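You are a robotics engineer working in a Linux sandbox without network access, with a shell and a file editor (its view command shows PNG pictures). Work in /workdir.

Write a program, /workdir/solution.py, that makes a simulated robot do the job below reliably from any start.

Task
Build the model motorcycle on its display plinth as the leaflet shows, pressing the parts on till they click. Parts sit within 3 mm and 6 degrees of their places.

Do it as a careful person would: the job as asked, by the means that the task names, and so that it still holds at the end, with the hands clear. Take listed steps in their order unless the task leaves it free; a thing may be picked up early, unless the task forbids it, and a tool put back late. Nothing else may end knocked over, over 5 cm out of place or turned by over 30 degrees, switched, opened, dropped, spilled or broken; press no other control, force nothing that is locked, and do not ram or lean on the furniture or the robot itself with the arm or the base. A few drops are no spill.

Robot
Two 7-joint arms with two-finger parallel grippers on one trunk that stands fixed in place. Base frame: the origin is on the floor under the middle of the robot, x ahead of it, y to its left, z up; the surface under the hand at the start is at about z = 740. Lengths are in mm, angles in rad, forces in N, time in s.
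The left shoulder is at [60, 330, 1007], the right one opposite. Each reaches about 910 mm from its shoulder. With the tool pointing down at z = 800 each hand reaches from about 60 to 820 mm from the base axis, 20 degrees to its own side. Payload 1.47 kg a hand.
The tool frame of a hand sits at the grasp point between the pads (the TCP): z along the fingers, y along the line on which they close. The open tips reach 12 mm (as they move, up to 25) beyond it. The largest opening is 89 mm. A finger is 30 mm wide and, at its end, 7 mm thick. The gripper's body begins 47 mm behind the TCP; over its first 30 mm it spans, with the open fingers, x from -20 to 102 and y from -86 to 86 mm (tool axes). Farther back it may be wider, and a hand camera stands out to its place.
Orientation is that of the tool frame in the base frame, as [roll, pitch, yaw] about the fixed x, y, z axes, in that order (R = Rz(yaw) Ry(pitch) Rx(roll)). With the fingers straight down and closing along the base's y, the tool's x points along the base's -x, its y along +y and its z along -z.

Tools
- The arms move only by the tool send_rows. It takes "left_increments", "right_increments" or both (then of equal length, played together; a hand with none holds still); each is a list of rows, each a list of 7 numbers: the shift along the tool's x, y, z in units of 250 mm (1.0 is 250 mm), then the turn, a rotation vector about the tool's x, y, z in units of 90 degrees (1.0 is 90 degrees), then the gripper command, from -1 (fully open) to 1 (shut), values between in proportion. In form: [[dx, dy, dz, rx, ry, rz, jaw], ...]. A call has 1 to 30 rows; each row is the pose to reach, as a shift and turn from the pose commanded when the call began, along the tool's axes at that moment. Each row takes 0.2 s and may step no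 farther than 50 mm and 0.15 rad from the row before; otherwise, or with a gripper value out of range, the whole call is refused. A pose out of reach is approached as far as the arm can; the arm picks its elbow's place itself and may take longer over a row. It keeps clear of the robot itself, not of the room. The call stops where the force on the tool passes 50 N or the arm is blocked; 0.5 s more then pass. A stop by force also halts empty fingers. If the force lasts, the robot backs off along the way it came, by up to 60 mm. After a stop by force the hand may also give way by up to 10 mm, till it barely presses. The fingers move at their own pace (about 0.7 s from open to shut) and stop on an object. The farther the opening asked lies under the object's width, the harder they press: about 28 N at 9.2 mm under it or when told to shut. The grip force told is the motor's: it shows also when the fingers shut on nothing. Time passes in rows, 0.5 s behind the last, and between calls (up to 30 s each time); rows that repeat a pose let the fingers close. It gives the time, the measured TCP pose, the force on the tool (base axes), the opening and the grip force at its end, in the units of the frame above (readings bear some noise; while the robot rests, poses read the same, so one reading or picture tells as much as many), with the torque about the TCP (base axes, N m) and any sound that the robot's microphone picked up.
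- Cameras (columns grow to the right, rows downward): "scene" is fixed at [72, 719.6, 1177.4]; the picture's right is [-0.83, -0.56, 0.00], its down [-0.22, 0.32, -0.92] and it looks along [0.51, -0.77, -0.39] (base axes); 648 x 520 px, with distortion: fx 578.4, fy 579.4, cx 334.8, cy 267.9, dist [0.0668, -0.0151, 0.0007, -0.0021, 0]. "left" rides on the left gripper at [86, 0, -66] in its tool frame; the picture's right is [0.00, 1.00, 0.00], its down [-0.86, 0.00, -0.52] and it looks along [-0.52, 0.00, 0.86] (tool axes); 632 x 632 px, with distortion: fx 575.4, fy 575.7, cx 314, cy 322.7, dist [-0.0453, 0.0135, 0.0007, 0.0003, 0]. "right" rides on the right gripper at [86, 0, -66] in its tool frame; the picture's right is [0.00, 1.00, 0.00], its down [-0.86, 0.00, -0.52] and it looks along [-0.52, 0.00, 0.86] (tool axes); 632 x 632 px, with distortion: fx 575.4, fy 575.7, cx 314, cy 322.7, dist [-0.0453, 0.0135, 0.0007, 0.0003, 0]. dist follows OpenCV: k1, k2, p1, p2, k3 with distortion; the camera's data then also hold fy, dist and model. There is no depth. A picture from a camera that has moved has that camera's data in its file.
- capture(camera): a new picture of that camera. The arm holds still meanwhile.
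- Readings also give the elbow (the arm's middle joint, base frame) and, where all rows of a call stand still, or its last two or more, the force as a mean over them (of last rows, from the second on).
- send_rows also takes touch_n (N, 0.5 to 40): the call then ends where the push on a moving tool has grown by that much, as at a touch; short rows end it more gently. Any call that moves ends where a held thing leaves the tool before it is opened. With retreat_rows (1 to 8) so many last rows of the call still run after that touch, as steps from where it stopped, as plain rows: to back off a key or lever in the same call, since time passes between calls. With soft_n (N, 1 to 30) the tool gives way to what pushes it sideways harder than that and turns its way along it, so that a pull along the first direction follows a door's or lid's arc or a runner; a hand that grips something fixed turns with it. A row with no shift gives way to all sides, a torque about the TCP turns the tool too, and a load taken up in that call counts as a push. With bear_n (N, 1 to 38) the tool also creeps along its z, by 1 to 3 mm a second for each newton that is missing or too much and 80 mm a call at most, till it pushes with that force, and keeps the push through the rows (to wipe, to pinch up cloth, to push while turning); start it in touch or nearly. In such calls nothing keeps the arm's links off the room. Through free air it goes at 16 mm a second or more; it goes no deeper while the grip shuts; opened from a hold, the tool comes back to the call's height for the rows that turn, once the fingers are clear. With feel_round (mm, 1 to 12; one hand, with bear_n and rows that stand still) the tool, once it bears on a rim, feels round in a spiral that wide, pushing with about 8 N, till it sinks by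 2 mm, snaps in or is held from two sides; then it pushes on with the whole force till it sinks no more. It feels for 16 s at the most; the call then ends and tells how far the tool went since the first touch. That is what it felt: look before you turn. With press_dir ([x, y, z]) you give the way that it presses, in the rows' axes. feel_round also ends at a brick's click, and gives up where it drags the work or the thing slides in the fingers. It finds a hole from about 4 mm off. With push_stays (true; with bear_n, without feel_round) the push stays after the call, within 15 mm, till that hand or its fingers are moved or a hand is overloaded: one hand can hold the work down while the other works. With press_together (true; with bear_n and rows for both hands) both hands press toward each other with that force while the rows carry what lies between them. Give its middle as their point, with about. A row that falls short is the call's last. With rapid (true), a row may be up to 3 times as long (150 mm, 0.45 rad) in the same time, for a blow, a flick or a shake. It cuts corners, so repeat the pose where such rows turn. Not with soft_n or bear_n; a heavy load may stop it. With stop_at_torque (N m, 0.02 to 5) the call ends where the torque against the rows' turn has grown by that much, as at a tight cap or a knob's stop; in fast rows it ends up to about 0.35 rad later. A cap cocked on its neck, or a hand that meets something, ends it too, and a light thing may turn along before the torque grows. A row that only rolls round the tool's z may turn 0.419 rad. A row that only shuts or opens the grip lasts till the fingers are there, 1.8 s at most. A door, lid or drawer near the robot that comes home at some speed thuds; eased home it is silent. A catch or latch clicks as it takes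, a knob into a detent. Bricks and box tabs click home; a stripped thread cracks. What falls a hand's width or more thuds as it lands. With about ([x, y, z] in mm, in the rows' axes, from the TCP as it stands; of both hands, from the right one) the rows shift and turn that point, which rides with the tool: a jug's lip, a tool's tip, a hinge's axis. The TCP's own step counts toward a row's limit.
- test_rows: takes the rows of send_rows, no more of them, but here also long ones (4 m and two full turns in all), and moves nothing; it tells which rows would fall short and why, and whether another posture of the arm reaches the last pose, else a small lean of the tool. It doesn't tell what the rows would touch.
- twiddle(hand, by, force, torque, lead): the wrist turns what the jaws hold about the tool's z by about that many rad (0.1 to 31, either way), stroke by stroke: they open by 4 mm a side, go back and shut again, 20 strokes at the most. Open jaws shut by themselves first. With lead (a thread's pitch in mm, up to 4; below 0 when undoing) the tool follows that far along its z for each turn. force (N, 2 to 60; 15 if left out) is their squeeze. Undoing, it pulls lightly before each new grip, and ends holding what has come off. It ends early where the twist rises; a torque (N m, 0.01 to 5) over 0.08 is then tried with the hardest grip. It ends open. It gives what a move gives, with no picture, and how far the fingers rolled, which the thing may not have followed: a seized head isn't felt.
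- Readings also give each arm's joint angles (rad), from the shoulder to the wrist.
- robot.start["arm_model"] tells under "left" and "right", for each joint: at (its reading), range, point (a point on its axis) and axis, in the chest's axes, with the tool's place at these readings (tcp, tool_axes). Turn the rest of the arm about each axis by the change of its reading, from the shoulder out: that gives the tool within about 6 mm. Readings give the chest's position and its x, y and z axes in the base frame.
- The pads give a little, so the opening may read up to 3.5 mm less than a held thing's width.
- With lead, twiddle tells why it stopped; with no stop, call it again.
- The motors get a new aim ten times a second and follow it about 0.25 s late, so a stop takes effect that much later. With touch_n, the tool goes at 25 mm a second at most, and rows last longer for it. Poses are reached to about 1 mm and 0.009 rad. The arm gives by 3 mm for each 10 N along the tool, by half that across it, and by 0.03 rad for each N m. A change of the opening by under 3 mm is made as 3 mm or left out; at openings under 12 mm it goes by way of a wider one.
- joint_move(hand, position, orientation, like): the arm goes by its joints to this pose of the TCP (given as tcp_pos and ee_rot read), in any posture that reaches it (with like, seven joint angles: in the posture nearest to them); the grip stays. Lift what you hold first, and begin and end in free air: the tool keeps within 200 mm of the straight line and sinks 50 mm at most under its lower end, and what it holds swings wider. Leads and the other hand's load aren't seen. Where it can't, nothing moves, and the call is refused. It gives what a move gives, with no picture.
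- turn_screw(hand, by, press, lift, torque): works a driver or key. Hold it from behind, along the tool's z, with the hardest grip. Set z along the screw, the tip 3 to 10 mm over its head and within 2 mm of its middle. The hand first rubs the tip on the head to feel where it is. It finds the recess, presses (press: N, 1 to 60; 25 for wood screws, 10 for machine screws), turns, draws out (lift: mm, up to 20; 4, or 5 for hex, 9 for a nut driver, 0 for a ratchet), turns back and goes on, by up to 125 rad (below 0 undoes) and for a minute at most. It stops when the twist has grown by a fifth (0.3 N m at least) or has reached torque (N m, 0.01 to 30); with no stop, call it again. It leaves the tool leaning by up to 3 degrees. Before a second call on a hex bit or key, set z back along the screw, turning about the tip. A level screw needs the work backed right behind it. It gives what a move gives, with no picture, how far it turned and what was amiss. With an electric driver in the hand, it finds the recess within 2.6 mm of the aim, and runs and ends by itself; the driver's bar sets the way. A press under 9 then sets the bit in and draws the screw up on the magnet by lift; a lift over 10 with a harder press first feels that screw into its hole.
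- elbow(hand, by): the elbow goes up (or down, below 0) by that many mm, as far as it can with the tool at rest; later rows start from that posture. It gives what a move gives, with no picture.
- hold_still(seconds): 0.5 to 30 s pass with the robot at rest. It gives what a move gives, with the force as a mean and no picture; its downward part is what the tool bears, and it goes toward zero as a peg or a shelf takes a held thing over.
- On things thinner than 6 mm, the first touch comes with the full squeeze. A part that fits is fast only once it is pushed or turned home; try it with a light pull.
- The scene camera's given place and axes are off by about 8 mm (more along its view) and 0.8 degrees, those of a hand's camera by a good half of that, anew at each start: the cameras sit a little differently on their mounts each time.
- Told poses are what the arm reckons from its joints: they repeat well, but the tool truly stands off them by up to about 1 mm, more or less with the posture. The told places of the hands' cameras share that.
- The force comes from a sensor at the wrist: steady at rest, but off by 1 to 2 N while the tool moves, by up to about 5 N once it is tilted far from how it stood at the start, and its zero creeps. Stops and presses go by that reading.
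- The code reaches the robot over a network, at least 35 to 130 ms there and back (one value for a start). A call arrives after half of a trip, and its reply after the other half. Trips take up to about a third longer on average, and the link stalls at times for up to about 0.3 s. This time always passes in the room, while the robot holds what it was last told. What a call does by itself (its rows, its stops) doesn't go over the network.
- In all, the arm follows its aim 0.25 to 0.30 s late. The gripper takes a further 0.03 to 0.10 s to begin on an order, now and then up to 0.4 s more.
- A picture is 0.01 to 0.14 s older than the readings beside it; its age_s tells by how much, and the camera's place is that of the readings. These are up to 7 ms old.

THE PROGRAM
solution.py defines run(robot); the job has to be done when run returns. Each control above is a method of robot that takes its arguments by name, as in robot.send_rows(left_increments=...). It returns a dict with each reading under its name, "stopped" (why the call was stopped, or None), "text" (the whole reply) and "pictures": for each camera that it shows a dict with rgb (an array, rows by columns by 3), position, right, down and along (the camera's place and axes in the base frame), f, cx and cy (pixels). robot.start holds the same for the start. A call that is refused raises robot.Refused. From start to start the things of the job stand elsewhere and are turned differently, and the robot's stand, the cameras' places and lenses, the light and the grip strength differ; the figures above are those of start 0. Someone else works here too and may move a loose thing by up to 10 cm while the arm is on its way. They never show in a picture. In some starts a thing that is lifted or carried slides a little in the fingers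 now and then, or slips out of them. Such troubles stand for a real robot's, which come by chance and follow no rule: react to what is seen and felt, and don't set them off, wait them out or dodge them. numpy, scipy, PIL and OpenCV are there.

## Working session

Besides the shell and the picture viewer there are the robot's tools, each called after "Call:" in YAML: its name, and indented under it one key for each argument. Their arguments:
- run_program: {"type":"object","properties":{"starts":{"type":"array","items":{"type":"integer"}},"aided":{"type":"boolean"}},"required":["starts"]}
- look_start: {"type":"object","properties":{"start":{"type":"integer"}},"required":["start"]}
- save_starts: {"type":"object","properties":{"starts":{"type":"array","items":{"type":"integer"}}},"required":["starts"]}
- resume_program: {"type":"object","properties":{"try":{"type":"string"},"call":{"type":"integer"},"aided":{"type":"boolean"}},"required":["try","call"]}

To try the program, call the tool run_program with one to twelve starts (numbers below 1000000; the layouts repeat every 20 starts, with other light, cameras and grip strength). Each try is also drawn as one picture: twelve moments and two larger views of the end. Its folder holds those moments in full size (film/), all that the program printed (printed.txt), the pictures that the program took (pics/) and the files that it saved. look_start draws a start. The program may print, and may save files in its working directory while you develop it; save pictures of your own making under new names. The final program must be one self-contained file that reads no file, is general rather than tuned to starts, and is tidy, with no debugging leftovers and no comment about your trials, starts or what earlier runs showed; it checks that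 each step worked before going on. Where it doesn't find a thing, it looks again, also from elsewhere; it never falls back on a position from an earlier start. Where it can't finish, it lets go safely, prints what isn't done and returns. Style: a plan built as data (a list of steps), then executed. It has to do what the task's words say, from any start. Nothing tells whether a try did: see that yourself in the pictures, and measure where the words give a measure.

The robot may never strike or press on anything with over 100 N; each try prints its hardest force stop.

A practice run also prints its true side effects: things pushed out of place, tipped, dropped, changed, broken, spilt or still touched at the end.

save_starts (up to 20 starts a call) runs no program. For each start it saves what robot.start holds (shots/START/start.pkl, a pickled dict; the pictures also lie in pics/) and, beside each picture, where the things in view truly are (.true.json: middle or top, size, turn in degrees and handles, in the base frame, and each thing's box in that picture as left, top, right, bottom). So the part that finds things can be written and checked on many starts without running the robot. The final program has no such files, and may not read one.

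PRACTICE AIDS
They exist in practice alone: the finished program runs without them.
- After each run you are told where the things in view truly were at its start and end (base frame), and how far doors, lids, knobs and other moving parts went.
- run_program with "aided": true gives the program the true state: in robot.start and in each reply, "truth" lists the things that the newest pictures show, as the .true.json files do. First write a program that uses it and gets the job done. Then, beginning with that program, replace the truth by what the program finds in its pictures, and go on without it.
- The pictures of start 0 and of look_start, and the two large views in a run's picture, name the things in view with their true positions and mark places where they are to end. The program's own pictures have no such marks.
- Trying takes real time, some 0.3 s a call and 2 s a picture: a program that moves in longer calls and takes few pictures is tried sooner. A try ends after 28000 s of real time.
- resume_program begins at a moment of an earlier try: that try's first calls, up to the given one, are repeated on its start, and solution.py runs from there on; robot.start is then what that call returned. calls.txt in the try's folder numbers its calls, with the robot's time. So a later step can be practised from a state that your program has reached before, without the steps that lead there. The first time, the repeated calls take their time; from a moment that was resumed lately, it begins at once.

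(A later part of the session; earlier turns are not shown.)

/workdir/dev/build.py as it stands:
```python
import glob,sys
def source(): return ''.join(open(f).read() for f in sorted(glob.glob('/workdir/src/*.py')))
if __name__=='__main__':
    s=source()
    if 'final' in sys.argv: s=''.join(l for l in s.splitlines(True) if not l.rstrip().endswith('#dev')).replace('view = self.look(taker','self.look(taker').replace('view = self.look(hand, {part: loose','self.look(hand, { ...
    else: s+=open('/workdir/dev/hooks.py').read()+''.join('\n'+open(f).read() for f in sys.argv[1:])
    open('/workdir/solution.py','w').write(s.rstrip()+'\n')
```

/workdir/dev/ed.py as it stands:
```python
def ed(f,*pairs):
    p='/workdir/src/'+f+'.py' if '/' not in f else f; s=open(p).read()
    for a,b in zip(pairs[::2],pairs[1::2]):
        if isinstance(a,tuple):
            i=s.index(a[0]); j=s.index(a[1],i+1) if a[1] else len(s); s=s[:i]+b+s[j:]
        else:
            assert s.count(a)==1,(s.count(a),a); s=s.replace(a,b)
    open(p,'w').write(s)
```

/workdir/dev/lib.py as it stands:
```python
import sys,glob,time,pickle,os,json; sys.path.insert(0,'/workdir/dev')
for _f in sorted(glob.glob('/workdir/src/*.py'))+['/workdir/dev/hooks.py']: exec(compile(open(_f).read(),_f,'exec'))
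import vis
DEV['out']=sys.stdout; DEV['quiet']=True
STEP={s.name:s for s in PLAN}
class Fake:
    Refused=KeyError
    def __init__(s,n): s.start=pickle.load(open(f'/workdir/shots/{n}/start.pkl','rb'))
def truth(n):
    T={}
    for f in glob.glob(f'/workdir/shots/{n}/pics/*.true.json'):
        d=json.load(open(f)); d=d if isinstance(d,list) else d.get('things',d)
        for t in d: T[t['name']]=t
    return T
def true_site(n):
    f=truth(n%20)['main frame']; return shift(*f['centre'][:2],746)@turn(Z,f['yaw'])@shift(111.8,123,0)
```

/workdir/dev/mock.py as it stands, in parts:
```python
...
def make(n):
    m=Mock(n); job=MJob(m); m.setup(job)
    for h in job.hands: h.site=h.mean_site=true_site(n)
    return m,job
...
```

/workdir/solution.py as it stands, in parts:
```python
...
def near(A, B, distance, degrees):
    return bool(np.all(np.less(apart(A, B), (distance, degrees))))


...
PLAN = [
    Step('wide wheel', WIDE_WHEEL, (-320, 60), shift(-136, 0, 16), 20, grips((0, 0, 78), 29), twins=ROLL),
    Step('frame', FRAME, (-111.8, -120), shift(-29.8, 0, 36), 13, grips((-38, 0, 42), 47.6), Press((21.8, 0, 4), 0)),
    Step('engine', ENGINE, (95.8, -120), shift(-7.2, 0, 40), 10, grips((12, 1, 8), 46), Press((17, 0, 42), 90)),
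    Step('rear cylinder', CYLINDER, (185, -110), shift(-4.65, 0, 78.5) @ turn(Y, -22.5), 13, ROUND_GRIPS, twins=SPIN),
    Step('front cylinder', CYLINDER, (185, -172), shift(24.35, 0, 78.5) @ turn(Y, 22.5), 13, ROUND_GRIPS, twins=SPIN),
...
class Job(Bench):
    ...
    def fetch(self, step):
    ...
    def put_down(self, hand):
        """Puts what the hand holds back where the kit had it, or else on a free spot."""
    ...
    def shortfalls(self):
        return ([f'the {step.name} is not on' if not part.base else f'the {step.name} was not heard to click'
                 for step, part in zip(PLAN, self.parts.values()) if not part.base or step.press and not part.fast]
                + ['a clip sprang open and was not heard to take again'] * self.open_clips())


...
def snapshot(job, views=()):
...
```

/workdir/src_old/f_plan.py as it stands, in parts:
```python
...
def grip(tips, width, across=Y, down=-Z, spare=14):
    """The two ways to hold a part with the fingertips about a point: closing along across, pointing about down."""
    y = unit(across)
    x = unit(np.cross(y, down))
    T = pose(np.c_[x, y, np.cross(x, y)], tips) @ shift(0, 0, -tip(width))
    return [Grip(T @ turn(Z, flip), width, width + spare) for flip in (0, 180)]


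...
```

Call:
run_program:
  starts: [20,28,34,26,32,23]

```text
start 20: the program crashed; ended at 162 s after 154 calls; force stops 0; side effects: bike rear is still touched; picture: runs/023_start20/film.png
truly, at the start (base frame, mm): wide wheel middle [680.0, 328.0, 799.0], turned -84.0 degrees; narrow wheel middle [751.0, -308.0, 799.0], turned -84.0 degrees; finned cylinder middle [502.0, -491.0, 753.0], turned -172.0 degrees; finned cylinder middle [505.0, -199.0, 765.0], turned -84.0 degrees; pillion pad middle [476.0, 265.0, 752.0], turned -84.0 degrees; leather pannier middle [402.0, 353.0, 764.0], turned -84.0 degrees; leather pannier middle [413.0, 258.0, 764.0], turned -84.0 degrees; main frame middle [521.0, 101.0, 796.0], turned -84.0 degrees; engine block middle [548.0, -104.0, 771.0], turned -84.0 degrees; twin exhaust middle [440.0, 72.0, 778.0], turned -84.0 degrees; frame backbone middle [609.0, -341.0, 785.0], turned -84.0 degrees; rear fender middle [565.0, 320.0, 776.0], turned -84.0 degrees; painted tank middle [461.0, -102.0, 760.0], turned -84.0 degrees; rider saddle middle [465.0, 364.0, 752.0], turned -84.0 degrees; front fork middle [682.0, -346.0, 807.0], turned -84.0 degrees; round headlamp middle [502.0, -285.0, 771.0], turned -84.0 degrees
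truly, at the end (base frame, mm): wide wheel middle [680.0, 329.0, 824.0], turned -84.0 degrees; narrow wheel middle [751.0, -308.0, 799.0], turned -84.0 degrees; finned cylinder middle [502.0, -491.0, 753.0], turned -172.0 degrees; finned cylinder middle [505.0, -199.0, 765.0], turned -84.0 degrees; pillion pad middle [476.0, 265.0, 752.0], turned -84.0 degrees; leather pannier middle [402.0, 353.0, 764.0], turned -84.0 degrees; leather pannier middle [413.0, 258.0, 764.0], turned -84.0 degrees; main frame middle [521.0, 101.0, 796.0], turned -84.0 degrees; engine block middle [548.0, -104.0, 771.0], turned -84.0 degrees; twin exhaust middle [440.0, 72.0, 778.0], turned -84.0 degrees; frame backbone middle [609.0, -341.0, 785.0], turned -84.0 degrees; rear fender middle [565.0, 320.0, 776.0], turned -84.0 degrees; painted tank middle [461.0, -102.0, 760.0], turned -84.0 degrees; rider saddle middle [465.0, 364.0, 752.0], turned -84.0 degrees; front fork middle [682.0, -346.0, 807.0], turned -84.0 degrees; round headlamp middle [502.0, -285.0, 771.0], turned -84.0 degrees
Traceback (most recent call last):
  File "solution.py", line 1717, in run
    job.build()
    ~~~~~~~~~^^
  File "solution.py", line 1687, in build
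    self.carry_out(step)
    ~~~~~~~~~~~~~~^^^^^^
  File "solution.py", line 1650, in carry_out
    self.fetch(step)
    ~~~~~~~~~~^^^^^^
  File "solution.py", line 1348, in fetch
    self.look_at_load(hand, {})
    ~~~~~~~~~~~~~~~~~^^^^^^^^^^
  File "solution.py", line 1368, in look_at_load
    log('inhand', tw(part.pose @ inv(before)), part.score, 'plinth', tw(self.scene.plinth.pose)[[0, 1, 5]], self.scene.plinth.score); shot(self, view, part.name)  #dev
                                                                                                                                      ~~~~^^^^^^^^^^^^^^^^^^^^^^^
  File "solution.py", line 1772, in shot
    def shot(job, view, tag, hot=()): save(job, 'v ' + tag, [view])
                                      ~~~~^^^^^^^^^^^^^^^^^^^^^^^^^
  File "solution.py", line 1770, in save
    DEV['saves'] += 1; name = f"s{DEV['saves']:03d}_{tag.replace(' ', '_')}.pkl"; pickle.dump(snapshot(job, views), open(name, 'wb'))
                                                                                  ~~~~~~~~~~~^^^^^^^^^^^^^^^^^^^^^^^^^^^^^^^^^^^^^^^^
_pickle.PicklingError: Can't pickle <class '<run_path>.Hand'>: import of module '<run_path>' failed

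start 28: the program crashed; ended at 83 s after 66 calls; force stops 0; side effects: bike rear is still touched; picture: runs/023_start28/film.png
truly, at the start (base frame, mm): wide wheel middle [626.0, 376.0, 799.0], turned -85.0 degrees; narrow wheel middle [685.0, -261.0, 799.0], turned -85.0 degrees; finned cylinder middle [504.0, -142.0, 765.0], turned -85.0 degrees; finned cylinder middle [442.0, -148.0, 765.0], turned -85.0 degrees; pillion pad middle [420.0, 317.0, 752.0], turned -85.0 degrees; leather pannier middle [349.0, 406.0, 764.0], turned -85.0 degrees; leather pannier middle [358.0, 311.0, 764.0], turned -85.0 degrees; main frame middle [463.0, 152.0, 796.0], turned -85.0 degrees; engine block middle [486.0, -53.0, 771.0], turned -85.0 degrees; twin exhaust middle [382.0, 124.0, 778.0], turned -85.0 degrees; frame backbone middle [569.0, -351.0, 753.0], turned 92.0 degrees; rear fender middle [511.0, 370.0, 776.0], turned -85.0 degrees; painted tank middle [400.0, -51.0, 760.0], turned -85.0 degrees; rider saddle middle [411.0, 416.0, 752.0], turned -85.0 degrees; front fork middle [616.0, -298.0, 807.0], turned -85.0 degrees; round headlamp middle [437.0, -234.0, 771.0], turned -85.0 degrees
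truly, at the end (base frame, mm): wide wheel middle [626.0, 377.0, 824.0], turned -85.0 degrees; narrow wheel middle [685.0, -261.0, 799.0], turned -85.0 degrees; finned cylinder middle [504.0, -142.0, 765.0], turned -85.0 degrees; finned cylinder middle [442.0, -148.0, 765.0], turned -85.0 degrees; pillion pad middle [420.0, 317.0, 752.0], turned -85.0 degrees; leather pannier middle [349.0, 406.0, 764.0], turned -85.0 degrees; leather pannier middle [358.0, 311.0, 764.0], turned -85.0 degrees; main frame middle [463.0, 152.0, 796.0], turned -85.0 degrees; engine block middle [486.0, -53.0, 771.0], turned -85.0 degrees; twin exhaust middle [382.0, 124.0, 778.0], turned -85.0 degrees; frame backbone middle [569.0, -351.0, 753.0], turned 92.0 degrees; rear fender middle [511.0, 370.0, 776.0], turned -85.0 degrees; painted tank middle [400.0, -51.0, 760.0], turned -85.0 degrees; rider saddle middle [411.0, 416.0, 752.0], turned -85.0 degrees; front fork middle [616.0, -298.0, 807.0], turned -85.0 degrees; round headlamp middle [437.0, -234.0, 771.0], turned -85.0 degrees
Traceback (most recent call last):
  File "solution.py", line 1717, in run
    job.build()
    ~~~~~~~~~^^
  File "solution.py", line 1687, in build
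    self.carry_out(step)
    ~~~~~~~~~~~~~~^^^^^^
  File "solution.py", line 1650, in carry_out
    self.fetch(step)
    ~~~~~~~~~~^^^^^^
  File "solution.py", line 1348, in fetch
    self.look_at_load(hand, {})
    ~~~~~~~~~~~~~~~~~^^^^^^^^^^
  File "solution.py", line 1368, in look_at_load
    log('inhand', tw(part.pose @ inv(before)), part.score, 'plinth', tw(self.scene.plinth.pose)[[0, 1, 5]], self.scene.plinth.score); shot(self, view, part.name)  #dev
                                                                                                                                      ~~~~^^^^^^^^^^^^^^^^^^^^^^^
  File "solution.py", line 1772, in shot
    def shot(job, view, tag, hot=()): save(job, 'v ' + tag, [view])
                                      ~~~~^^^^^^^^^^^^^^^^^^^^^^^^^
  File "solution.py", line 1770, in save
    DEV['saves'] += 1; name = f"s{DEV['saves']:03d}_{tag.replace(' ', '_')}.pkl"; pickle.dump(snapshot(job, views), open(name, 'wb'))
                                                                                  ~~~~~~~~~~~^^^^^^^^^^^^^^^^^^^^^^^^^^^^^^^^^^^^^^^^
_pickle.PicklingError: Can't pickle <class '<run_path>.Hand'>: import of module '<run_path>' failed

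start 34: the program crashed; ended at 82 s after 66 calls; force stops 0; side effects: bike rear is still touched; picture: runs/023_start34/film.png
truly, at the start (base frame, mm): wide wheel middle [617.0, 405.0, 799.0], turned -86.0 degrees; narrow wheel middle [667.0, -233.0, 799.0], turned -86.0 degrees; finned cylinder middle [487.0, -111.0, 765.0], turned -86.0 degrees; finned cylinder middle [425.0, -116.0, 765.0], turned -86.0 degrees; pillion pad middle [411.0, 349.0, 752.0], turned -86.0 degrees; leather pannier middle [341.0, 439.0, 764.0], turned -86.0 degrees; leather pannier middle [348.0, 345.0, 764.0], turned -86.0 degrees; main frame middle [451.0, 184.0, 796.0], turned -86.0 degrees; engine block middle [471.0, -22.0, 771.0], turned -86.0 degrees; twin exhaust middle [369.0, 157.0, 778.0], turned -86.0 degrees; frame backbone middle [550.0, -271.0, 754.0], turned 124.0 degrees; rear fender middle [503.0, 401.0, 776.0], turned -86.0 degrees; painted tank middle [384.0, -18.0, 760.0], turned -86.0 degrees; rider saddle middle [404.0, 448.0, 752.0], turned -86.0 degrees; front fork middle [596.0, -268.0, 807.0], turned -86.0 degrees; round headlamp middle [418.0, -201.0, 771.0], turned -86.0 degrees
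truly, at the end (base frame, mm): wide wheel middle [618.0, 405.0, 823.0], turned -86.0 degrees; narrow wheel middle [667.0, -233.0, 799.0], turned -86.0 degrees; finned cylinder middle [487.0, -111.0, 765.0], turned -86.0 degrees; finned cylinder middle [425.0, -116.0, 765.0], turned -86.0 degrees; pillion pad middle [411.0, 349.0, 752.0], turned -86.0 degrees; leather pannier middle [341.0, 439.0, 764.0], turned -86.0 degrees; leather pannier middle [348.0, 345.0, 764.0], turned -86.0 degrees; main frame middle [451.0, 184.0, 796.0], turned -86.0 degrees; engine block middle [471.0, -22.0, 771.0], turned -86.0 degrees; twin exhaust middle [369.0, 157.0, 778.0], turned -86.0 degrees; frame backbone middle [550.0, -271.0, 754.0], turned 124.0 degrees; rear fender middle [502.0, 401.0, 776.0], turned -86.0 degrees; painted tank middle [384.0, -18.0, 760.0], turned -86.0 degrees; rider saddle middle [404.0, 448.0, 752.0], turned -86.0 degrees; front fork middle [596.0, -268.0, 807.0], turned -86.0 degrees; round headlamp middle [418.0, -201.0, 771.0], turned -86.0 degrees
Traceback (most recent call last):
  File "solution.py", line 1717, in run
    job.build()
    ~~~~~~~~~^^
  File "solution.py", line 1687, in build
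    self.carry_out(step)
    ~~~~~~~~~~~~~~^^^^^^
  File "solution.py", line 1650, in carry_out
    self.fetch(step)
    ~~~~~~~~~~^^^^^^
  File "solution.py", line 1348, in fetch
    self.look_at_load(hand, {})
    ~~~~~~~~~~~~~~~~~^^^^^^^^^^
  File "solution.py", line 1368, in look_at_load
    log('inhand', tw(part.pose @ inv(before)), part.score, 'plinth', tw(self.scene.plinth.pose)[[0, 1, 5]], self.scene.plinth.score); shot(self, view, part.name)  #dev
                                                                                                                                      ~~~~^^^^^^^^^^^^^^^^^^^^^^^
  File "solution.py", line 1772, in shot
    def shot(job, view, tag, hot=()): save(job, 'v ' + tag, [view])
                                      ~~~~^^^^^^^^^^^^^^^^^^^^^^^^^
  File "solution.py", line 1770, in save
    DEV['saves'] += 1; name = f"s{DEV['saves']:03d}_{tag.replace(' ', '_')}.pkl"; pickle.dump(snapshot(job, views), open(name, 'wb'))
                                                                                  ~~~~~~~~~~~^^^^^^^^^^^^^^^^^^^^^^^^^^^^^^^^^^^^^^^^
_pickle.PicklingError: Can't pickle <class '<run_path>.Hand'>: import of module '<run_path>' failed

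start 26: the program crashed; ended at 99 s after 88 calls; force stops 0; side effects: bike rear is still touched; picture: runs/023_start26/film.png
truly, at the start (base frame, mm): wide wheel middle [639.0, 373.0, 799.0], turned -12.0 degrees; narrow wheel middle [632.0, -414.0, 799.0], turned 86.0 degrees; finned cylinder middle [455.0, -208.0, 765.0], turned -89.0 degrees; finned cylinder middle [393.0, -209.0, 765.0], turned -89.0 degrees; pillion pad middle [407.0, 256.0, 752.0], turned -89.0 degrees; leather pannier middle [342.0, 350.0, 764.0], turned -89.0 degrees; leather pannier middle [344.0, 255.0, 764.0], turned -89.0 degrees; main frame middle [437.0, 89.0, 796.0], turned -89.0 degrees; engine block middle [444.0, -118.0, 771.0], turned -89.0 degrees; twin exhaust middle [354.0, 67.0, 778.0], turned -89.0 degrees; frame backbone middle [483.0, -360.0, 785.0], turned -89.0 degrees; rear fender middle [501.0, 302.0, 776.0], turned -89.0 degrees; painted tank middle [358.0, -109.0, 760.0], turned -89.0 degrees; rider saddle middle [405.0, 355.0, 752.0], turned -89.0 degrees; front fork middle [555.0, -371.0, 807.0], turned -89.0 degrees; round headlamp middle [381.0, -294.0, 771.0], turned -89.0 degrees
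truly, at the end (base frame, mm): wide wheel middle [639.0, 374.0, 825.0], turned -12.0 degrees; narrow wheel middle [632.0, -414.0, 799.0], turned 86.0 degrees; finned cylinder middle [455.0, -208.0, 765.0], turned -89.0 degrees; finned cylinder middle [393.0, -209.0, 765.0], turned -89.0 degrees; pillion pad middle [407.0, 256.0, 752.0], turned -89.0 degrees; leather pannier middle [342.0, 350.0, 764.0], turned -89.0 degrees; leather pannier middle [344.0, 255.0, 764.0], turned -89.0 degrees; main frame middle [437.0, 89.0, 796.0], turned -89.0 degrees; engine block middle [444.0, -118.0, 771.0], turned -89.0 degrees; twin exhaust middle [354.0, 67.0, 778.0], turned -89.0 degrees; frame backbone middle [483.0, -360.0, 785.0], turned -89.0 degrees; rear fender middle [501.0, 302.0, 776.0], turned -89.0 degrees; painted tank middle [358.0, -109.0, 760.0], turned -89.0 degrees; rider saddle middle [405.0, 355.0, 752.0], turned -89.0 degrees; front fork middle [555.0, -371.0, 807.0], turned -89.0 degrees; round headlamp middle [381.0, -294.0, 771.0], turned -89.0 degrees
Traceback (most recent call last):
  File "solution.py", line 1717, in run
    job.build()
    ~~~~~~~~~^^
  File "solution.py", line 1687, in build
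    self.carry_out(step)
    ~~~~~~~~~~~~~~^^^^^^
  File "solution.py", line 1650, in carry_out
    self.fetch(step)
    ~~~~~~~~~~^^^^^^
  File "solution.py", line 1348, in fetch
    self.look_at_load(hand, {})
    ~~~~~~~~~~~~~~~~~^^^^^^^^^^
  File "solution.py", line 1368, in look_at_load
    log('inhand', tw(part.pose @ inv(before)), part.score, 'plinth', tw(self.scene.plinth.pose)[[0, 1, 5]], self.scene.plinth.score); shot(self, view, part.name)  #dev
                                                                                                                                      ~~~~^^^^^^^^^^^^^^^^^^^^^^^
  File "solution.py", line 1772, in shot
    def shot(job, view, tag, hot=()): save(job, 'v ' + tag, [view])
                                      ~~~~^^^^^^^^^^^^^^^^^^^^^^^^^
  File "solution.py", line 1770, in save
    DEV['saves'] += 1; name = f"s{DEV['saves']:03d}_{tag.replace(' ', '_')}.pkl"; pickle.dump(snapshot(job, views), open(name, 'wb'))
                                                                                  ~~~~~~~~~~~^^^^^^^^^^^^^^^^^^^^^^^^^^^^^^^^^^^^^^^^
_pickle.PicklingError: Can't pickle <class '<run_path>.Hand'>: import of module '<run_path>' failed

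start 32: the program crashed; ended at 87 s after 65 calls; force stops 0; side effects: bike rear is still touched; picture: runs/023_start32/film.png
truly, at the start (base frame, mm): wide wheel middle [603.0, 315.0, 799.0], turned -85.0 degrees; narrow wheel middle [657.0, -323.0, 799.0], turned -85.0 degrees; finned cylinder middle [476.0, -203.0, 765.0], turned -85.0 degrees; finned cylinder middle [414.0, -208.0, 765.0], turned -85.0 degrees; pillion pad middle [397.0, 257.0, 752.0], turned -85.0 degrees; leather pannier middle [326.0, 346.0, 764.0], turned -85.0 degrees; leather pannier middle [334.0, 252.0, 764.0], turned -85.0 degrees; main frame middle [438.0, 92.0, 796.0], turned -85.0 degrees; engine block middle [460.0, -114.0, 771.0], turned -85.0 degrees; twin exhaust middle [357.0, 64.0, 778.0], turned -85.0 degrees; frame backbone middle [514.0, -353.0, 785.0], turned -85.0 degrees; rear fender middle [488.0, 309.0, 776.0], turned -85.0 degrees; painted tank middle [373.0, -110.0, 760.0], turned -85.0 degrees; rider saddle middle [388.0, 356.0, 752.0], turned -85.0 degrees; front fork middle [588.0, -364.0, 774.0], turned -71.0 degrees; round headlamp middle [409.0, -294.0, 771.0], turned -85.0 degrees
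truly, at the end (base frame, mm): wide wheel middle [602.0, 315.0, 824.0], turned -85.0 degrees; narrow wheel middle [657.0, -323.0, 799.0], turned -85.0 degrees; finned cylinder middle [476.0, -203.0, 765.0], turned -85.0 degrees; finned cylinder middle [414.0, -208.0, 765.0], turned -85.0 degrees; pillion pad middle [397.0, 257.0, 752.0], turned -85.0 degrees; leather pannier middle [326.0, 346.0, 764.0], turned -85.0 degrees; leather pannier middle [334.0, 252.0, 764.0], turned -85.0 degrees; main frame middle [438.0, 92.0, 796.0], turned -85.0 degrees; engine block middle [460.0, -114.0, 771.0], turned -85.0 degrees; twin exhaust middle [357.0, 64.0, 778.0], turned -85.0 degrees; frame backbone middle [514.0, -353.0, 785.0], turned -85.0 degrees; rear fender middle [488.0, 309.0, 776.0], turned -85.0 degrees; painted tank middle [373.0, -110.0, 760.0], turned -85.0 degrees; rider saddle middle [388.0, 356.0, 752.0], turned -85.0 degrees; front fork middle [588.0, -364.0, 774.0], turned -71.0 degrees; round headlamp middle [409.0, -294.0, 771.0], turned -85.0 degrees
Traceback (most recent call last):
  File "solution.py", line 1717, in run
    job.build()
    ~~~~~~~~~^^
  File "solution.py", line 1687, in build
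    self.carry_out(step)
    ~~~~~~~~~~~~~~^^^^^^
  File "solution.py", line 1650, in carry_out
    self.fetch(step)
    ~~~~~~~~~~^^^^^^
  File "solution.py", line 1348, in fetch
    self.look_at_load(hand, {})
    ~~~~~~~~~~~~~~~~~^^^^^^^^^^
  File "solution.py", line 1368, in look_at_load
    log('inhand', tw(part.pose @ inv(before)), part.score, 'plinth', tw(self.scene.plinth.pose)[[0, 1, 5]], self.scene.plinth.score); shot(self, view, part.name)  #dev
                                                                                                                                      ~~~~^^^^^^^^^^^^^^^^^^^^^^^
  File "solution.py", line 1772, in shot
    def shot(job, view, tag, hot=()): save(job, 'v ' + tag, [view])
                                      ~~~~^^^^^^^^^^^^^^^^^^^^^^^^^
  File "solution.py", line 1770, in save
    DEV['saves'] += 1; name = f"s{DEV['saves']:03d}_{tag.replace(' ', '_')}.pkl"; pickle.dump(snapshot(job, views), open(name, 'wb'))
                                                                                  ~~~~~~~~~~~^^^^^^^^^^^^^^^^^^^^^^^^^^^^^^^^^^^^^^^^
_pickle.PicklingError: Can't pickle <class '<run_path>.Hand'>: import of module '<run_path>' failed

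start 23: the program crashed; ended at 50 s after 68 calls; force stops 0; side effects: bike rear is still touched; picture: runs/023_start23/film.png
truly, at the start (base frame, mm): wide wheel middle [671.0, 138.0, 799.0], turned -92.0 degrees; narrow wheel middle [643.0, -501.0, 799.0], turned -92.0 degrees; finned cylinder middle [479.0, -359.0, 765.0], turned -92.0 degrees; finned cylinder middle [417.0, -356.0, 765.0], turned -92.0 degrees; pillion pad middle [460.0, 107.0, 752.0], turned -92.0 degrees; leather pannier middle [401.0, 205.0, 764.0], turned -92.0 degrees; leather pannier middle [397.0, 110.0, 764.0], turned -92.0 degrees; main frame middle [479.0, -62.0, 796.0], turned -92.0 degrees; engine block middle [474.0, -269.0, 771.0], turned -92.0 degrees; twin exhaust middle [395.0, -78.0, 778.0], turned -92.0 degrees; frame backbone middle [498.0, -513.0, 785.0], turned -92.0 degrees; rear fender middle [556.0, 147.0, 776.0], turned -92.0 degrees; painted tank middle [389.0, -254.0, 760.0], turned -92.0 degrees; rider saddle middle [464.0, 206.0, 752.0], turned -92.0 degrees; front fork middle [569.0, -528.0, 807.0], turned -92.0 degrees; round headlamp middle [401.0, -440.0, 771.0], turned -92.0 degrees
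truly, at the end (base frame, mm): wide wheel middle [672.0, 139.0, 824.0], turned -92.0 degrees; narrow wheel middle [643.0, -501.0, 799.0], turned -92.0 degrees; finned cylinder middle [479.0, -359.0, 765.0], turned -92.0 degrees; finned cylinder middle [417.0, -356.0, 765.0], turned -92.0 degrees; pillion pad middle [460.0, 107.0, 752.0], turned -92.0 degrees; leather pannier middle [397.0, 110.0, 764.0], turned -92.0 degrees; main frame middle [479.0, -62.0, 796.0], turned -92.0 degrees; engine block middle [474.0, -269.0, 771.0], turned -92.0 degrees; twin exhaust middle [395.0, -78.0, 778.0], turned -92.0 degrees; frame backbone middle [498.0, -513.0, 785.0], turned -92.0 degrees; rear fender middle [556.0, 147.0, 776.0], turned -92.0 degrees; painted tank middle [389.0, -254.0, 760.0], turned -92.0 degrees; rider saddle middle [464.0, 206.0, 752.0], turned -92.0 degrees; front fork middle [569.0, -528.0, 807.0], turned -92.0 degrees; round headlamp middle [401.0, -440.0, 771.0], turned -92.0 degrees; pullback handlebar middle [401.0, -544.0, 778.0], turned -92.0 degrees
Traceback (most recent call last):
  File "solution.py", line 1717, in run
    job.build()
    ~~~~~~~~~^^
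  File "solution.py", line 1687, in build
    self.carry_out(step)
    ~~~~~~~~~~~~~~^^^^^^
  File "solution.py", line 1650, in carry_out
    self.fetch(step)
    ~~~~~~~~~~^^^^^^
  File "solution.py", line 1348, in fetch
    self.look_at_load(hand, {})
    ~~~~~~~~~~~~~~~~~^^^^^^^^^^
  File "solution.py", line 1368, in look_at_load
    log('inhand', tw(part.pose @ inv(before)), part.score, 'plinth', tw(self.scene.plinth.pose)[[0, 1, 5]], self.scene.plinth.score); shot(self, view, part.name)  #dev
                                                                                                                                      ~~~~^^^^^^^^^^^^^^^^^^^^^^^
  File "solution.py", line 1772, in shot
    def shot(job, view, tag, hot=()): save(job, 'v ' + tag, [view])
                                      ~~~~^^^^^^^^^^^^^^^^^^^^^^^^^
  File "solution.py", line 1770, in save
    DEV['saves'] += 1; name = f"s{DEV['saves']:03d}_{tag.replace(' ', '_')}.pkl"; pickle.dump(snapshot(job, views), open(name, 'wb'))
                                                                                  ~~~~~~~~~~~^^^^^^^^^^^^^^^^^^^^^^^^^^^^^^^^^^^^^^^^
_pickle.PicklingError: Can't pickle <class '<run_path>.Hand'>: import of module '<run_path>' failed
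```

```bash
cd /workdir/dev; cat > e.py <<'E'
from ed import ed
ed('h_job', "sum(by is hand and near(T, grip.tool, 12, 25) for by, T in part.picks)", "sum(side == hand.side and near(T, grip.tool, 12, 25) for side, T in part.picks)", "part.picks.append((hand, grip.tool))", "part.picks.append((hand.side, grip.tool))")
E
python e.py; python build.py; cat > t2.py <<'E'
from mock import *
m,job=make(1); job.fetch(PLAN[0]); b=pickle.dumps(snapshot(job)); print(len(b), [w for w in (b'Hand',b'Thing',b'Grip',b'Shape') if w in b])
job.put_down(job.parts['wide wheel'].hand); print(job.parts['wide wheel'].middle); print(job.shortfalls()[:2])
E
python t2.py; python -m pyflakes ../solution.py 2>&1 | head; grep -a "recognise" ../runs/023_*/log.txt | cut -c9-130 | grep -v " 0 \["
```

```text
25895 []
[-320.    60.    41.2]
['the wide wheel is not on', 'the frame is not on']
python3.13: No module named pyflakes
023_start20/log.txt:132 135s recognise rear cylinder 140 False 150 0.93 [ 474.78 -208.26    6.64] [-0.99  0.11  0.08]
023_start20/log.txt:144 146s recognise rear cylinder 14 False 150 0.9 [ 474.67 -208.21    6.41] [-0.99  0.15  0.06]
023_start26/log.txt:43 47s recognise wide wheel 140 False 120 0.92 [-393.16   84.05   53.43] [-0. -0.  1.]
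023_start26/log.txt:58 60s recognise wide wheel 14 False 120 0.94 [-393.15   84.07   53.35] [-0.03  0.    1.  ]
023_start26/log.txt:69 74s recognise narrow wheel 140 False 117 0.9 [394.    62.94  53.47] [ 0.03 -0.    1.  ]
023_start26/log.txt:78 85s recognise narrow wheel 14 False 117 0.92 [394.08  63.    53.34] [-0.02  0.    1.  ]
023_start28/log.txt:46 50s recognise backbone 140 False 744 0.83 [398.94 -64.22   7.17] [-0.    1.    0.01]
023_start28/log.txt:55 63s recognise backbone 14 False 744 0.83 [398.97 -64.29   7.14] [ 0.    1.   -0.01]
023_start32/log.txt:45 51s recognise fork 140 False 570 0.78 [354.82 -12.29  28.27] [ 0.09  1.   -0.01]
023_start32/log.txt:54 65s recognise fork 14 False 570 0.78 [354.83 -12.33  28.37] [ 0.09  1.   -0.01]
023_start34/log.txt:46 50s recognise backbone 140 False 744 0.88 [349.25 -58.79   8.24] [-0.02  1.    0.01]
023_start34/log.txt:55 62s recognise backbone 14 False 744 0.88 [349.32 -58.83   8.15] [-0.01  1.   -0.01]
```

Call:
run_program:
  starts: [40,48,54,46,52,43]

```text
start 40: the program ran to its end; ended at 753 s after 651 calls; force stops 0; side effects: none; picture: runs/024_start40/film.png
truly, at the start (base frame, mm): wide wheel middle [680.0, 328.0, 799.0], turned -84.0 degrees; narrow wheel middle [751.0, -308.0, 799.0], turned -84.0 degrees; finned cylinder middle [502.0, -491.0, 753.0], turned -172.0 degrees; finned cylinder middle [505.0, -199.0, 765.0], turned -84.0 degrees; pillion pad middle [476.0, 265.0, 752.0], turned -84.0 degrees; leather pannier middle [402.0, 353.0, 764.0], turned -84.0 degrees; leather pannier middle [413.0, 258.0, 764.0], turned -84.0 degrees; main frame middle [521.0, 101.0, 796.0], turned -84.0 degrees; engine block middle [548.0, -104.0, 771.0], turned -84.0 degrees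; twin exhaust middle [440.0, 72.0, 778.0], turned -84.0 degrees; frame backbone middle [609.0, -341.0, 785.0], turned -84.0 degrees; rear fender middle [565.0, 320.0, 776.0], turned -84.0 degrees; painted tank middle [461.0, -102.0, 760.0], turned -84.0 degrees; rider saddle middle [465.0, 364.0, 752.0], turned -84.0 degrees; front fork middle [682.0, -346.0, 807.0], turned -84.0 degrees; round headlamp middle [502.0, -285.0, 771.0], turned -84.0 degrees
truly, at the end (base frame, mm): pillion pad middle [642.0, 129.0, 883.0], turned -84.0 degrees; leather pannier middle [600.0, 137.0, 844.0], turned -84.0 degrees; leather pannier middle [680.0, 146.0, 844.0], turned -84.0 degrees; main frame middle [650.0, 32.0, 832.0], turned -83.0 degrees; engine block middle [656.0, 11.0, 812.0], turned -84.0 degrees; twin exhaust middle [622.0, 41.0, 818.0], turned -83.0 degrees; rear fender middle [641.0, 136.0, 853.0], turned -84.0 degrees; rider saddle middle [649.0, 68.0, 871.0], turned -84.0 degrees
The motorcycle is built.

start 48: the program ran to its end; ended at 801 s after 801 calls; force stops 0; side effects: none; picture: runs/024_start48/film.png
truly, at the start (base frame, mm): wide wheel middle [626.0, 376.0, 799.0], turned -85.0 degrees; narrow wheel middle [685.0, -261.0, 799.0], turned -85.0 degrees; finned cylinder middle [504.0, -142.0, 765.0], turned -85.0 degrees; finned cylinder middle [442.0, -148.0, 765.0], turned -85.0 degrees; pillion pad middle [420.0, 317.0, 752.0], turned -85.0 degrees; leather pannier middle [349.0, 406.0, 764.0], turned -85.0 degrees; leather pannier middle [358.0, 311.0, 764.0], turned -85.0 degrees; main frame middle [463.0, 152.0, 796.0], turned -85.0 degrees; engine block middle [486.0, -53.0, 771.0], turned -85.0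 degrees; twin exhaust middle [382.0, 124.0, 778.0], turned -85.0 degrees; frame backbone middle [569.0, -351.0, 753.0], turned 92.0 degrees; rear fender middle [511.0, 370.0, 776.0], turned -85.0 degrees; painted tank middle [400.0, -51.0, 760.0], turned -85.0 degrees; rider saddle middle [411.0, 416.0, 752.0], turned -85.0 degrees; front fork middle [616.0, -298.0, 807.0], turned -85.0 degrees; round headlamp middle [437.0, -234.0, 771.0], turned -85.0 degrees
truly, at the end (base frame, mm): wide wheel middle [586.0, 187.0, 815.0], turned -85.0 degrees; narrow wheel middle [610.0, -84.0, 815.0], turned -85.0 degrees; finned cylinder middle [597.0, 64.0, 843.0], turned -85.0 degrees; finned cylinder middle [601.0, 19.0, 843.0], turned -98.0 degrees; pillion pad middle [587.0, 178.0, 883.0], turned -84.0 degrees; leather pannier middle [545.0, 187.0, 844.0], turned -85.0 degrees; leather pannier middle [625.0, 195.0, 844.0], turned -85.0 degrees; main frame middle [592.0, 81.0, 832.0], turned -85.0 degrees; engine block middle [598.0, 59.0, 812.0], turned -85.0 degrees; twin exhaust middle [565.0, 91.0, 818.0], turned -85.0 degrees; frame backbone middle [599.0, 41.0, 886.0], turned -85.0 degrees; rear fender middle [586.0, 185.0, 853.0], turned -85.0 degrees; painted tank middle [600.0, 29.0, 898.0], turned -85.0 degrees; rider saddle middle [592.0, 117.0, 871.0], turned -85.0 degrees; front fork middle [609.0, -73.0, 865.0], turned -85.0 degrees; round headlamp middle [608.0, -61.0, 903.0], turned -84.0 degrees
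The motorcycle is built.

start 54: the program ran to its end; ended at 666 s after 543 calls; force stops 0; side effects: none; picture: runs/024_start54/film.png
truly, at the start (base frame, mm): wide wheel middle [618.0, 405.0, 799.0], turned -86.0 degrees; narrow wheel middle [666.0, -233.0, 799.0], turned -86.0 degrees; finned cylinder middle [487.0, -111.0, 765.0], turned -86.0 degrees; finned cylinder middle [425.0, -116.0, 765.0], turned -86.0 degrees; pillion pad middle [411.0, 349.0, 752.0], turned -86.0 degrees; leather pannier middle [341.0, 439.0, 764.0], turned -86.0 degrees; leather pannier middle [348.0, 345.0, 764.0], turned -86.0 degrees; main frame middle [451.0, 184.0, 796.0], turned -86.0 degrees; engine block middle [471.0, -22.0, 771.0], turned -86.0 degrees; twin exhaust middle [369.0, 157.0, 778.0], turned -86.0 degrees; frame backbone middle [550.0, -271.0, 754.0], turned 124.0 degrees; rear fender middle [503.0, 401.0, 776.0], turned -86.0 degrees; painted tank middle [384.0, -18.0, 760.0], turned -86.0 degrees; rider saddle middle [404.0, 448.0, 752.0], turned -86.0 degrees; front fork middle [596.0, -268.0, 807.0], turned -86.0 degrees; round headlamp middle [418.0, -201.0, 771.0], turned -86.0 degrees
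truly, at the end (base frame, mm): wide wheel middle [573.0, 217.0, 815.0], turned -86.0 degrees; narrow wheel middle [594.0, -54.0, 815.0], turned -86.0 degrees; finned cylinder middle [583.0, 94.0, 843.0], turned -22.0 degrees; finned cylinder middle [586.0, 49.0, 843.0], turned -89.0 degrees; pillion pad middle [574.0, 209.0, 883.0], turned -85.0 degrees; leather pannier middle [534.0, 218.0, 844.0], turned -86.0 degrees; leather pannier middle [613.0, 224.0, 844.0], turned -86.0 degrees; main frame middle [579.0, 111.0, 832.0], turned -86.0 degrees; engine block middle [584.0, 90.0, 812.0], turned -86.0 degrees; twin exhaust middle [551.0, 122.0, 818.0], turned -85.0 degrees; frame backbone middle [585.0, 71.0, 886.0], turned -86.0 degrees; rear fender middle [574.0, 215.0, 853.0], turned -86.0 degrees; painted tank middle [585.0, 60.0, 898.0], turned -86.0 degrees; rider saddle middle [579.0, 147.0, 871.0], turned -86.0 degrees; front fork middle [593.0, -43.0, 865.0], turned -86.0 degrees; pullback handlebar middle [589.0, 11.0, 941.0], turned -86.0 degrees
The motorcycle is built.

start 46: the program ran to its end; ended at 915 s after 737 calls; force stops 0; side effects: none; picture: runs/024_start46/film.png
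truly, at the start (base frame, mm): wide wheel middle [639.0, 373.0, 799.0], turned -12.0 degrees; narrow wheel middle [632.0, -414.0, 799.0], turned 86.0 degrees; finned cylinder middle [455.0, -208.0, 765.0], turned -89.0 degrees; finned cylinder middle [393.0, -209.0, 765.0], turned -89.0 degrees; pillion pad middle [407.0, 256.0, 752.0], turned -89.0 degrees; leather pannier middle [342.0, 350.0, 764.0], turned -89.0 degrees; leather pannier middle [344.0, 255.0, 764.0], turned -89.0 degrees; main frame middle [437.0, 89.0, 796.0], turned -89.0 degrees; engine block middle [444.0, -118.0, 771.0], turned -89.0 degrees; twin exhaust middle [354.0, 67.0, 778.0], turned -89.0 degrees; frame backbone middle [483.0, -360.0, 785.0], turned -89.0 degrees; rear fender middle [501.0, 302.0, 776.0], turned -89.0 degrees; painted tank middle [358.0, -109.0, 760.0], turned -89.0 degrees; rider saddle middle [405.0, 355.0, 752.0], turned -89.0 degrees; front fork middle [555.0, -371.0, 807.0], turned -89.0 degrees; round headlamp middle [381.0, -294.0, 771.0], turned -89.0 degrees
truly, at the end (base frame, mm): wide wheel middle [562.0, 114.0, 815.0], turned -89.0 degrees; narrow wheel middle [566.0, -157.0, 815.0], turned 91.0 degrees; finned cylinder middle [564.0, -9.0, 843.0], turned -89.0 degrees; finned cylinder middle [564.0, -53.0, 843.0], turned -92.0 degrees; pillion pad middle [561.0, 106.0, 883.0], turned -89.0 degrees; leather pannier middle [521.0, 118.0, 844.0], turned -89.0 degrees; leather pannier middle [601.0, 120.0, 844.0], turned -89.0 degrees; main frame middle [560.0, 9.0, 832.0], turned -89.0 degrees; engine block middle [565.0, -13.0, 812.0], turned -89.0 degrees; twin exhaust middle [534.0, 21.0, 818.0], turned -89.0 degrees; frame backbone middle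 [564.0, -32.0, 886.0], turned -89.0 degrees; rear fender middle [561.0, 113.0, 853.0], turned -89.0 degrees; painted tank middle [564.0, -43.0, 898.0], turned -89.0 degrees; rider saddle middle [563.0, 45.0, 871.0], turned -89.0 degrees; front fork middle [566.0, -146.0, 865.0], turned -89.0 degrees; round headlamp middle [566.0, -134.0, 903.0], turned -90.0 degrees
The motorcycle is built.

start 52: the program ran to its end; ended at 1043 s after 833 calls; force stops 0; side effects: none; picture: runs/024_start52/film.png
truly, at the start (base frame, mm): wide wheel middle [603.0, 315.0, 799.0], turned -85.0 degrees; narrow wheel middle [657.0, -323.0, 799.0], turned -85.0 degrees; finned cylinder middle [476.0, -203.0, 765.0], turned -85.0 degrees; finned cylinder middle [414.0, -208.0, 765.0], turned -85.0 degrees; pillion pad middle [397.0, 257.0, 752.0], turned -85.0 degrees; leather pannier middle [326.0, 346.0, 764.0], turned -85.0 degrees; leather pannier middle [334.0, 252.0, 764.0], turned -85.0 degrees; main frame middle [438.0, 92.0, 796.0], turned -85.0 degrees; engine block middle [460.0, -114.0, 771.0], turned -85.0 degrees; twin exhaust middle [357.0, 64.0, 778.0], turned -85.0 degrees; frame backbone middle [514.0, -353.0, 785.0], turned -85.0 degrees; rear fender middle [488.0, 309.0, 776.0], turned -85.0 degrees; painted tank middle [373.0, -110.0, 760.0], turned -85.0 degrees; rider saddle middle [388.0, 356.0, 752.0], turned -85.0 degrees; front fork middle [588.0, -364.0, 774.0], turned -71.0 degrees; round headlamp middle [409.0, -294.0, 771.0], turned -85.0 degrees
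truly, at the end (base frame, mm): wide wheel middle [554.0, 128.0, 815.0], turned -84.0 degrees; narrow wheel middle [581.0, -144.0, 815.0], turned -85.0 degrees; finned cylinder middle [572.0, -53.0, 841.0], turned -87.0 degrees; pillion pad middle [554.0, 119.0, 883.0], turned -84.0 degrees; leather pannier middle [514.0, 128.0, 844.0], turned -84.0 degrees; leather pannier middle [593.0, 136.0, 844.0], turned -84.0 degrees; main frame middle [562.0, 22.0, 832.0], turned -84.0 degrees; engine block middle [568.0, 1.0, 812.0], turned -85.0 degrees; twin exhaust middle [534.0, 32.0, 818.0], turned -84.0 degrees; frame backbone middle [569.0, -18.0, 885.0], turned -84.0 degrees; rear fender middle [554.0, 126.0, 853.0], turned -84.0 degrees; painted tank middle [570.0, -29.0, 898.0], turned -84.0 degrees; rider saddle middle [561.0, 58.0, 871.0], turned -84.0 degrees; front fork middle [580.0, -132.0, 865.0], turned -85.0 degrees; round headlamp middle [579.0, -120.0, 904.0], turned -85.0 degrees; pullback handlebar middle [575.0, -78.0, 941.0], turned -85.0 degrees
Not done: a clip sprang open and was not heard to take again

start 43: the program ran to its end; ended at 566 s after 500 calls; force stops 0; side effects: none; picture: runs/024_start43/film.png
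truly, at the start (base frame, mm): wide wheel middle [671.0, 138.0, 799.0], turned -93.0 degrees; narrow wheel middle [643.0, -501.0, 799.0], turned -93.0 degrees; finned cylinder middle [479.0, -359.0, 765.0], turned -93.0 degrees; finned cylinder middle [417.0, -356.0, 765.0], turned -93.0 degrees; pillion pad middle [460.0, 107.0, 752.0], turned -93.0 degrees; leather pannier middle [401.0, 205.0, 764.0], turned -93.0 degrees; leather pannier middle [397.0, 110.0, 764.0], turned -93.0 degrees; main frame middle [479.0, -62.0, 796.0], turned -93.0 degrees; engine block middle [474.0, -269.0, 771.0], turned -93.0 degrees; twin exhaust middle [395.0, -79.0, 778.0], turned -93.0 degrees; frame backbone middle [497.0, -513.0, 785.0], turned -93.0 degrees; rear fender middle [557.0, 147.0, 776.0], turned -93.0 degrees; painted tank middle [389.0, -254.0, 760.0], turned -93.0 degrees; rider saddle middle [464.0, 206.0, 752.0], turned -93.0 degrees; front fork middle [569.0, -528.0, 807.0], turned -93.0 degrees; round headlamp middle [400.0, -440.0, 771.0], turned -93.0 degrees
truly, at the end (base frame, mm): wide wheel middle [604.0, -44.0, 815.0], turned -92.0 degrees; pillion pad middle [603.0, -53.0, 883.0], turned -93.0 degrees; leather pannier middle [565.0, -37.0, 844.0], turned -93.0 degrees; leather pannier middle [644.0, -41.0, 844.0], turned -92.0 degrees; main frame middle [596.0, -150.0, 832.0], turned -93.0 degrees; twin exhaust middle [570.0, -136.0, 818.0], turned -92.0 degrees; rear fender middle [604.0, -45.0, 853.0], turned -93.0 degrees; painted tank middle [597.0, -201.0, 898.0], turned -93.0 degrees; rider saddle middle [601.0, -113.0, 871.0], turned -93.0 degrees; pullback handlebar middle [595.0, -250.0, 941.0], turned -92.0 degrees; long project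 board middle [522.0, -176.0, 799.0], turned -93.0 degrees; display plinth middle [598.0, -179.0, 770.0], turned -93.0 degrees
The motorcycle is built.
```

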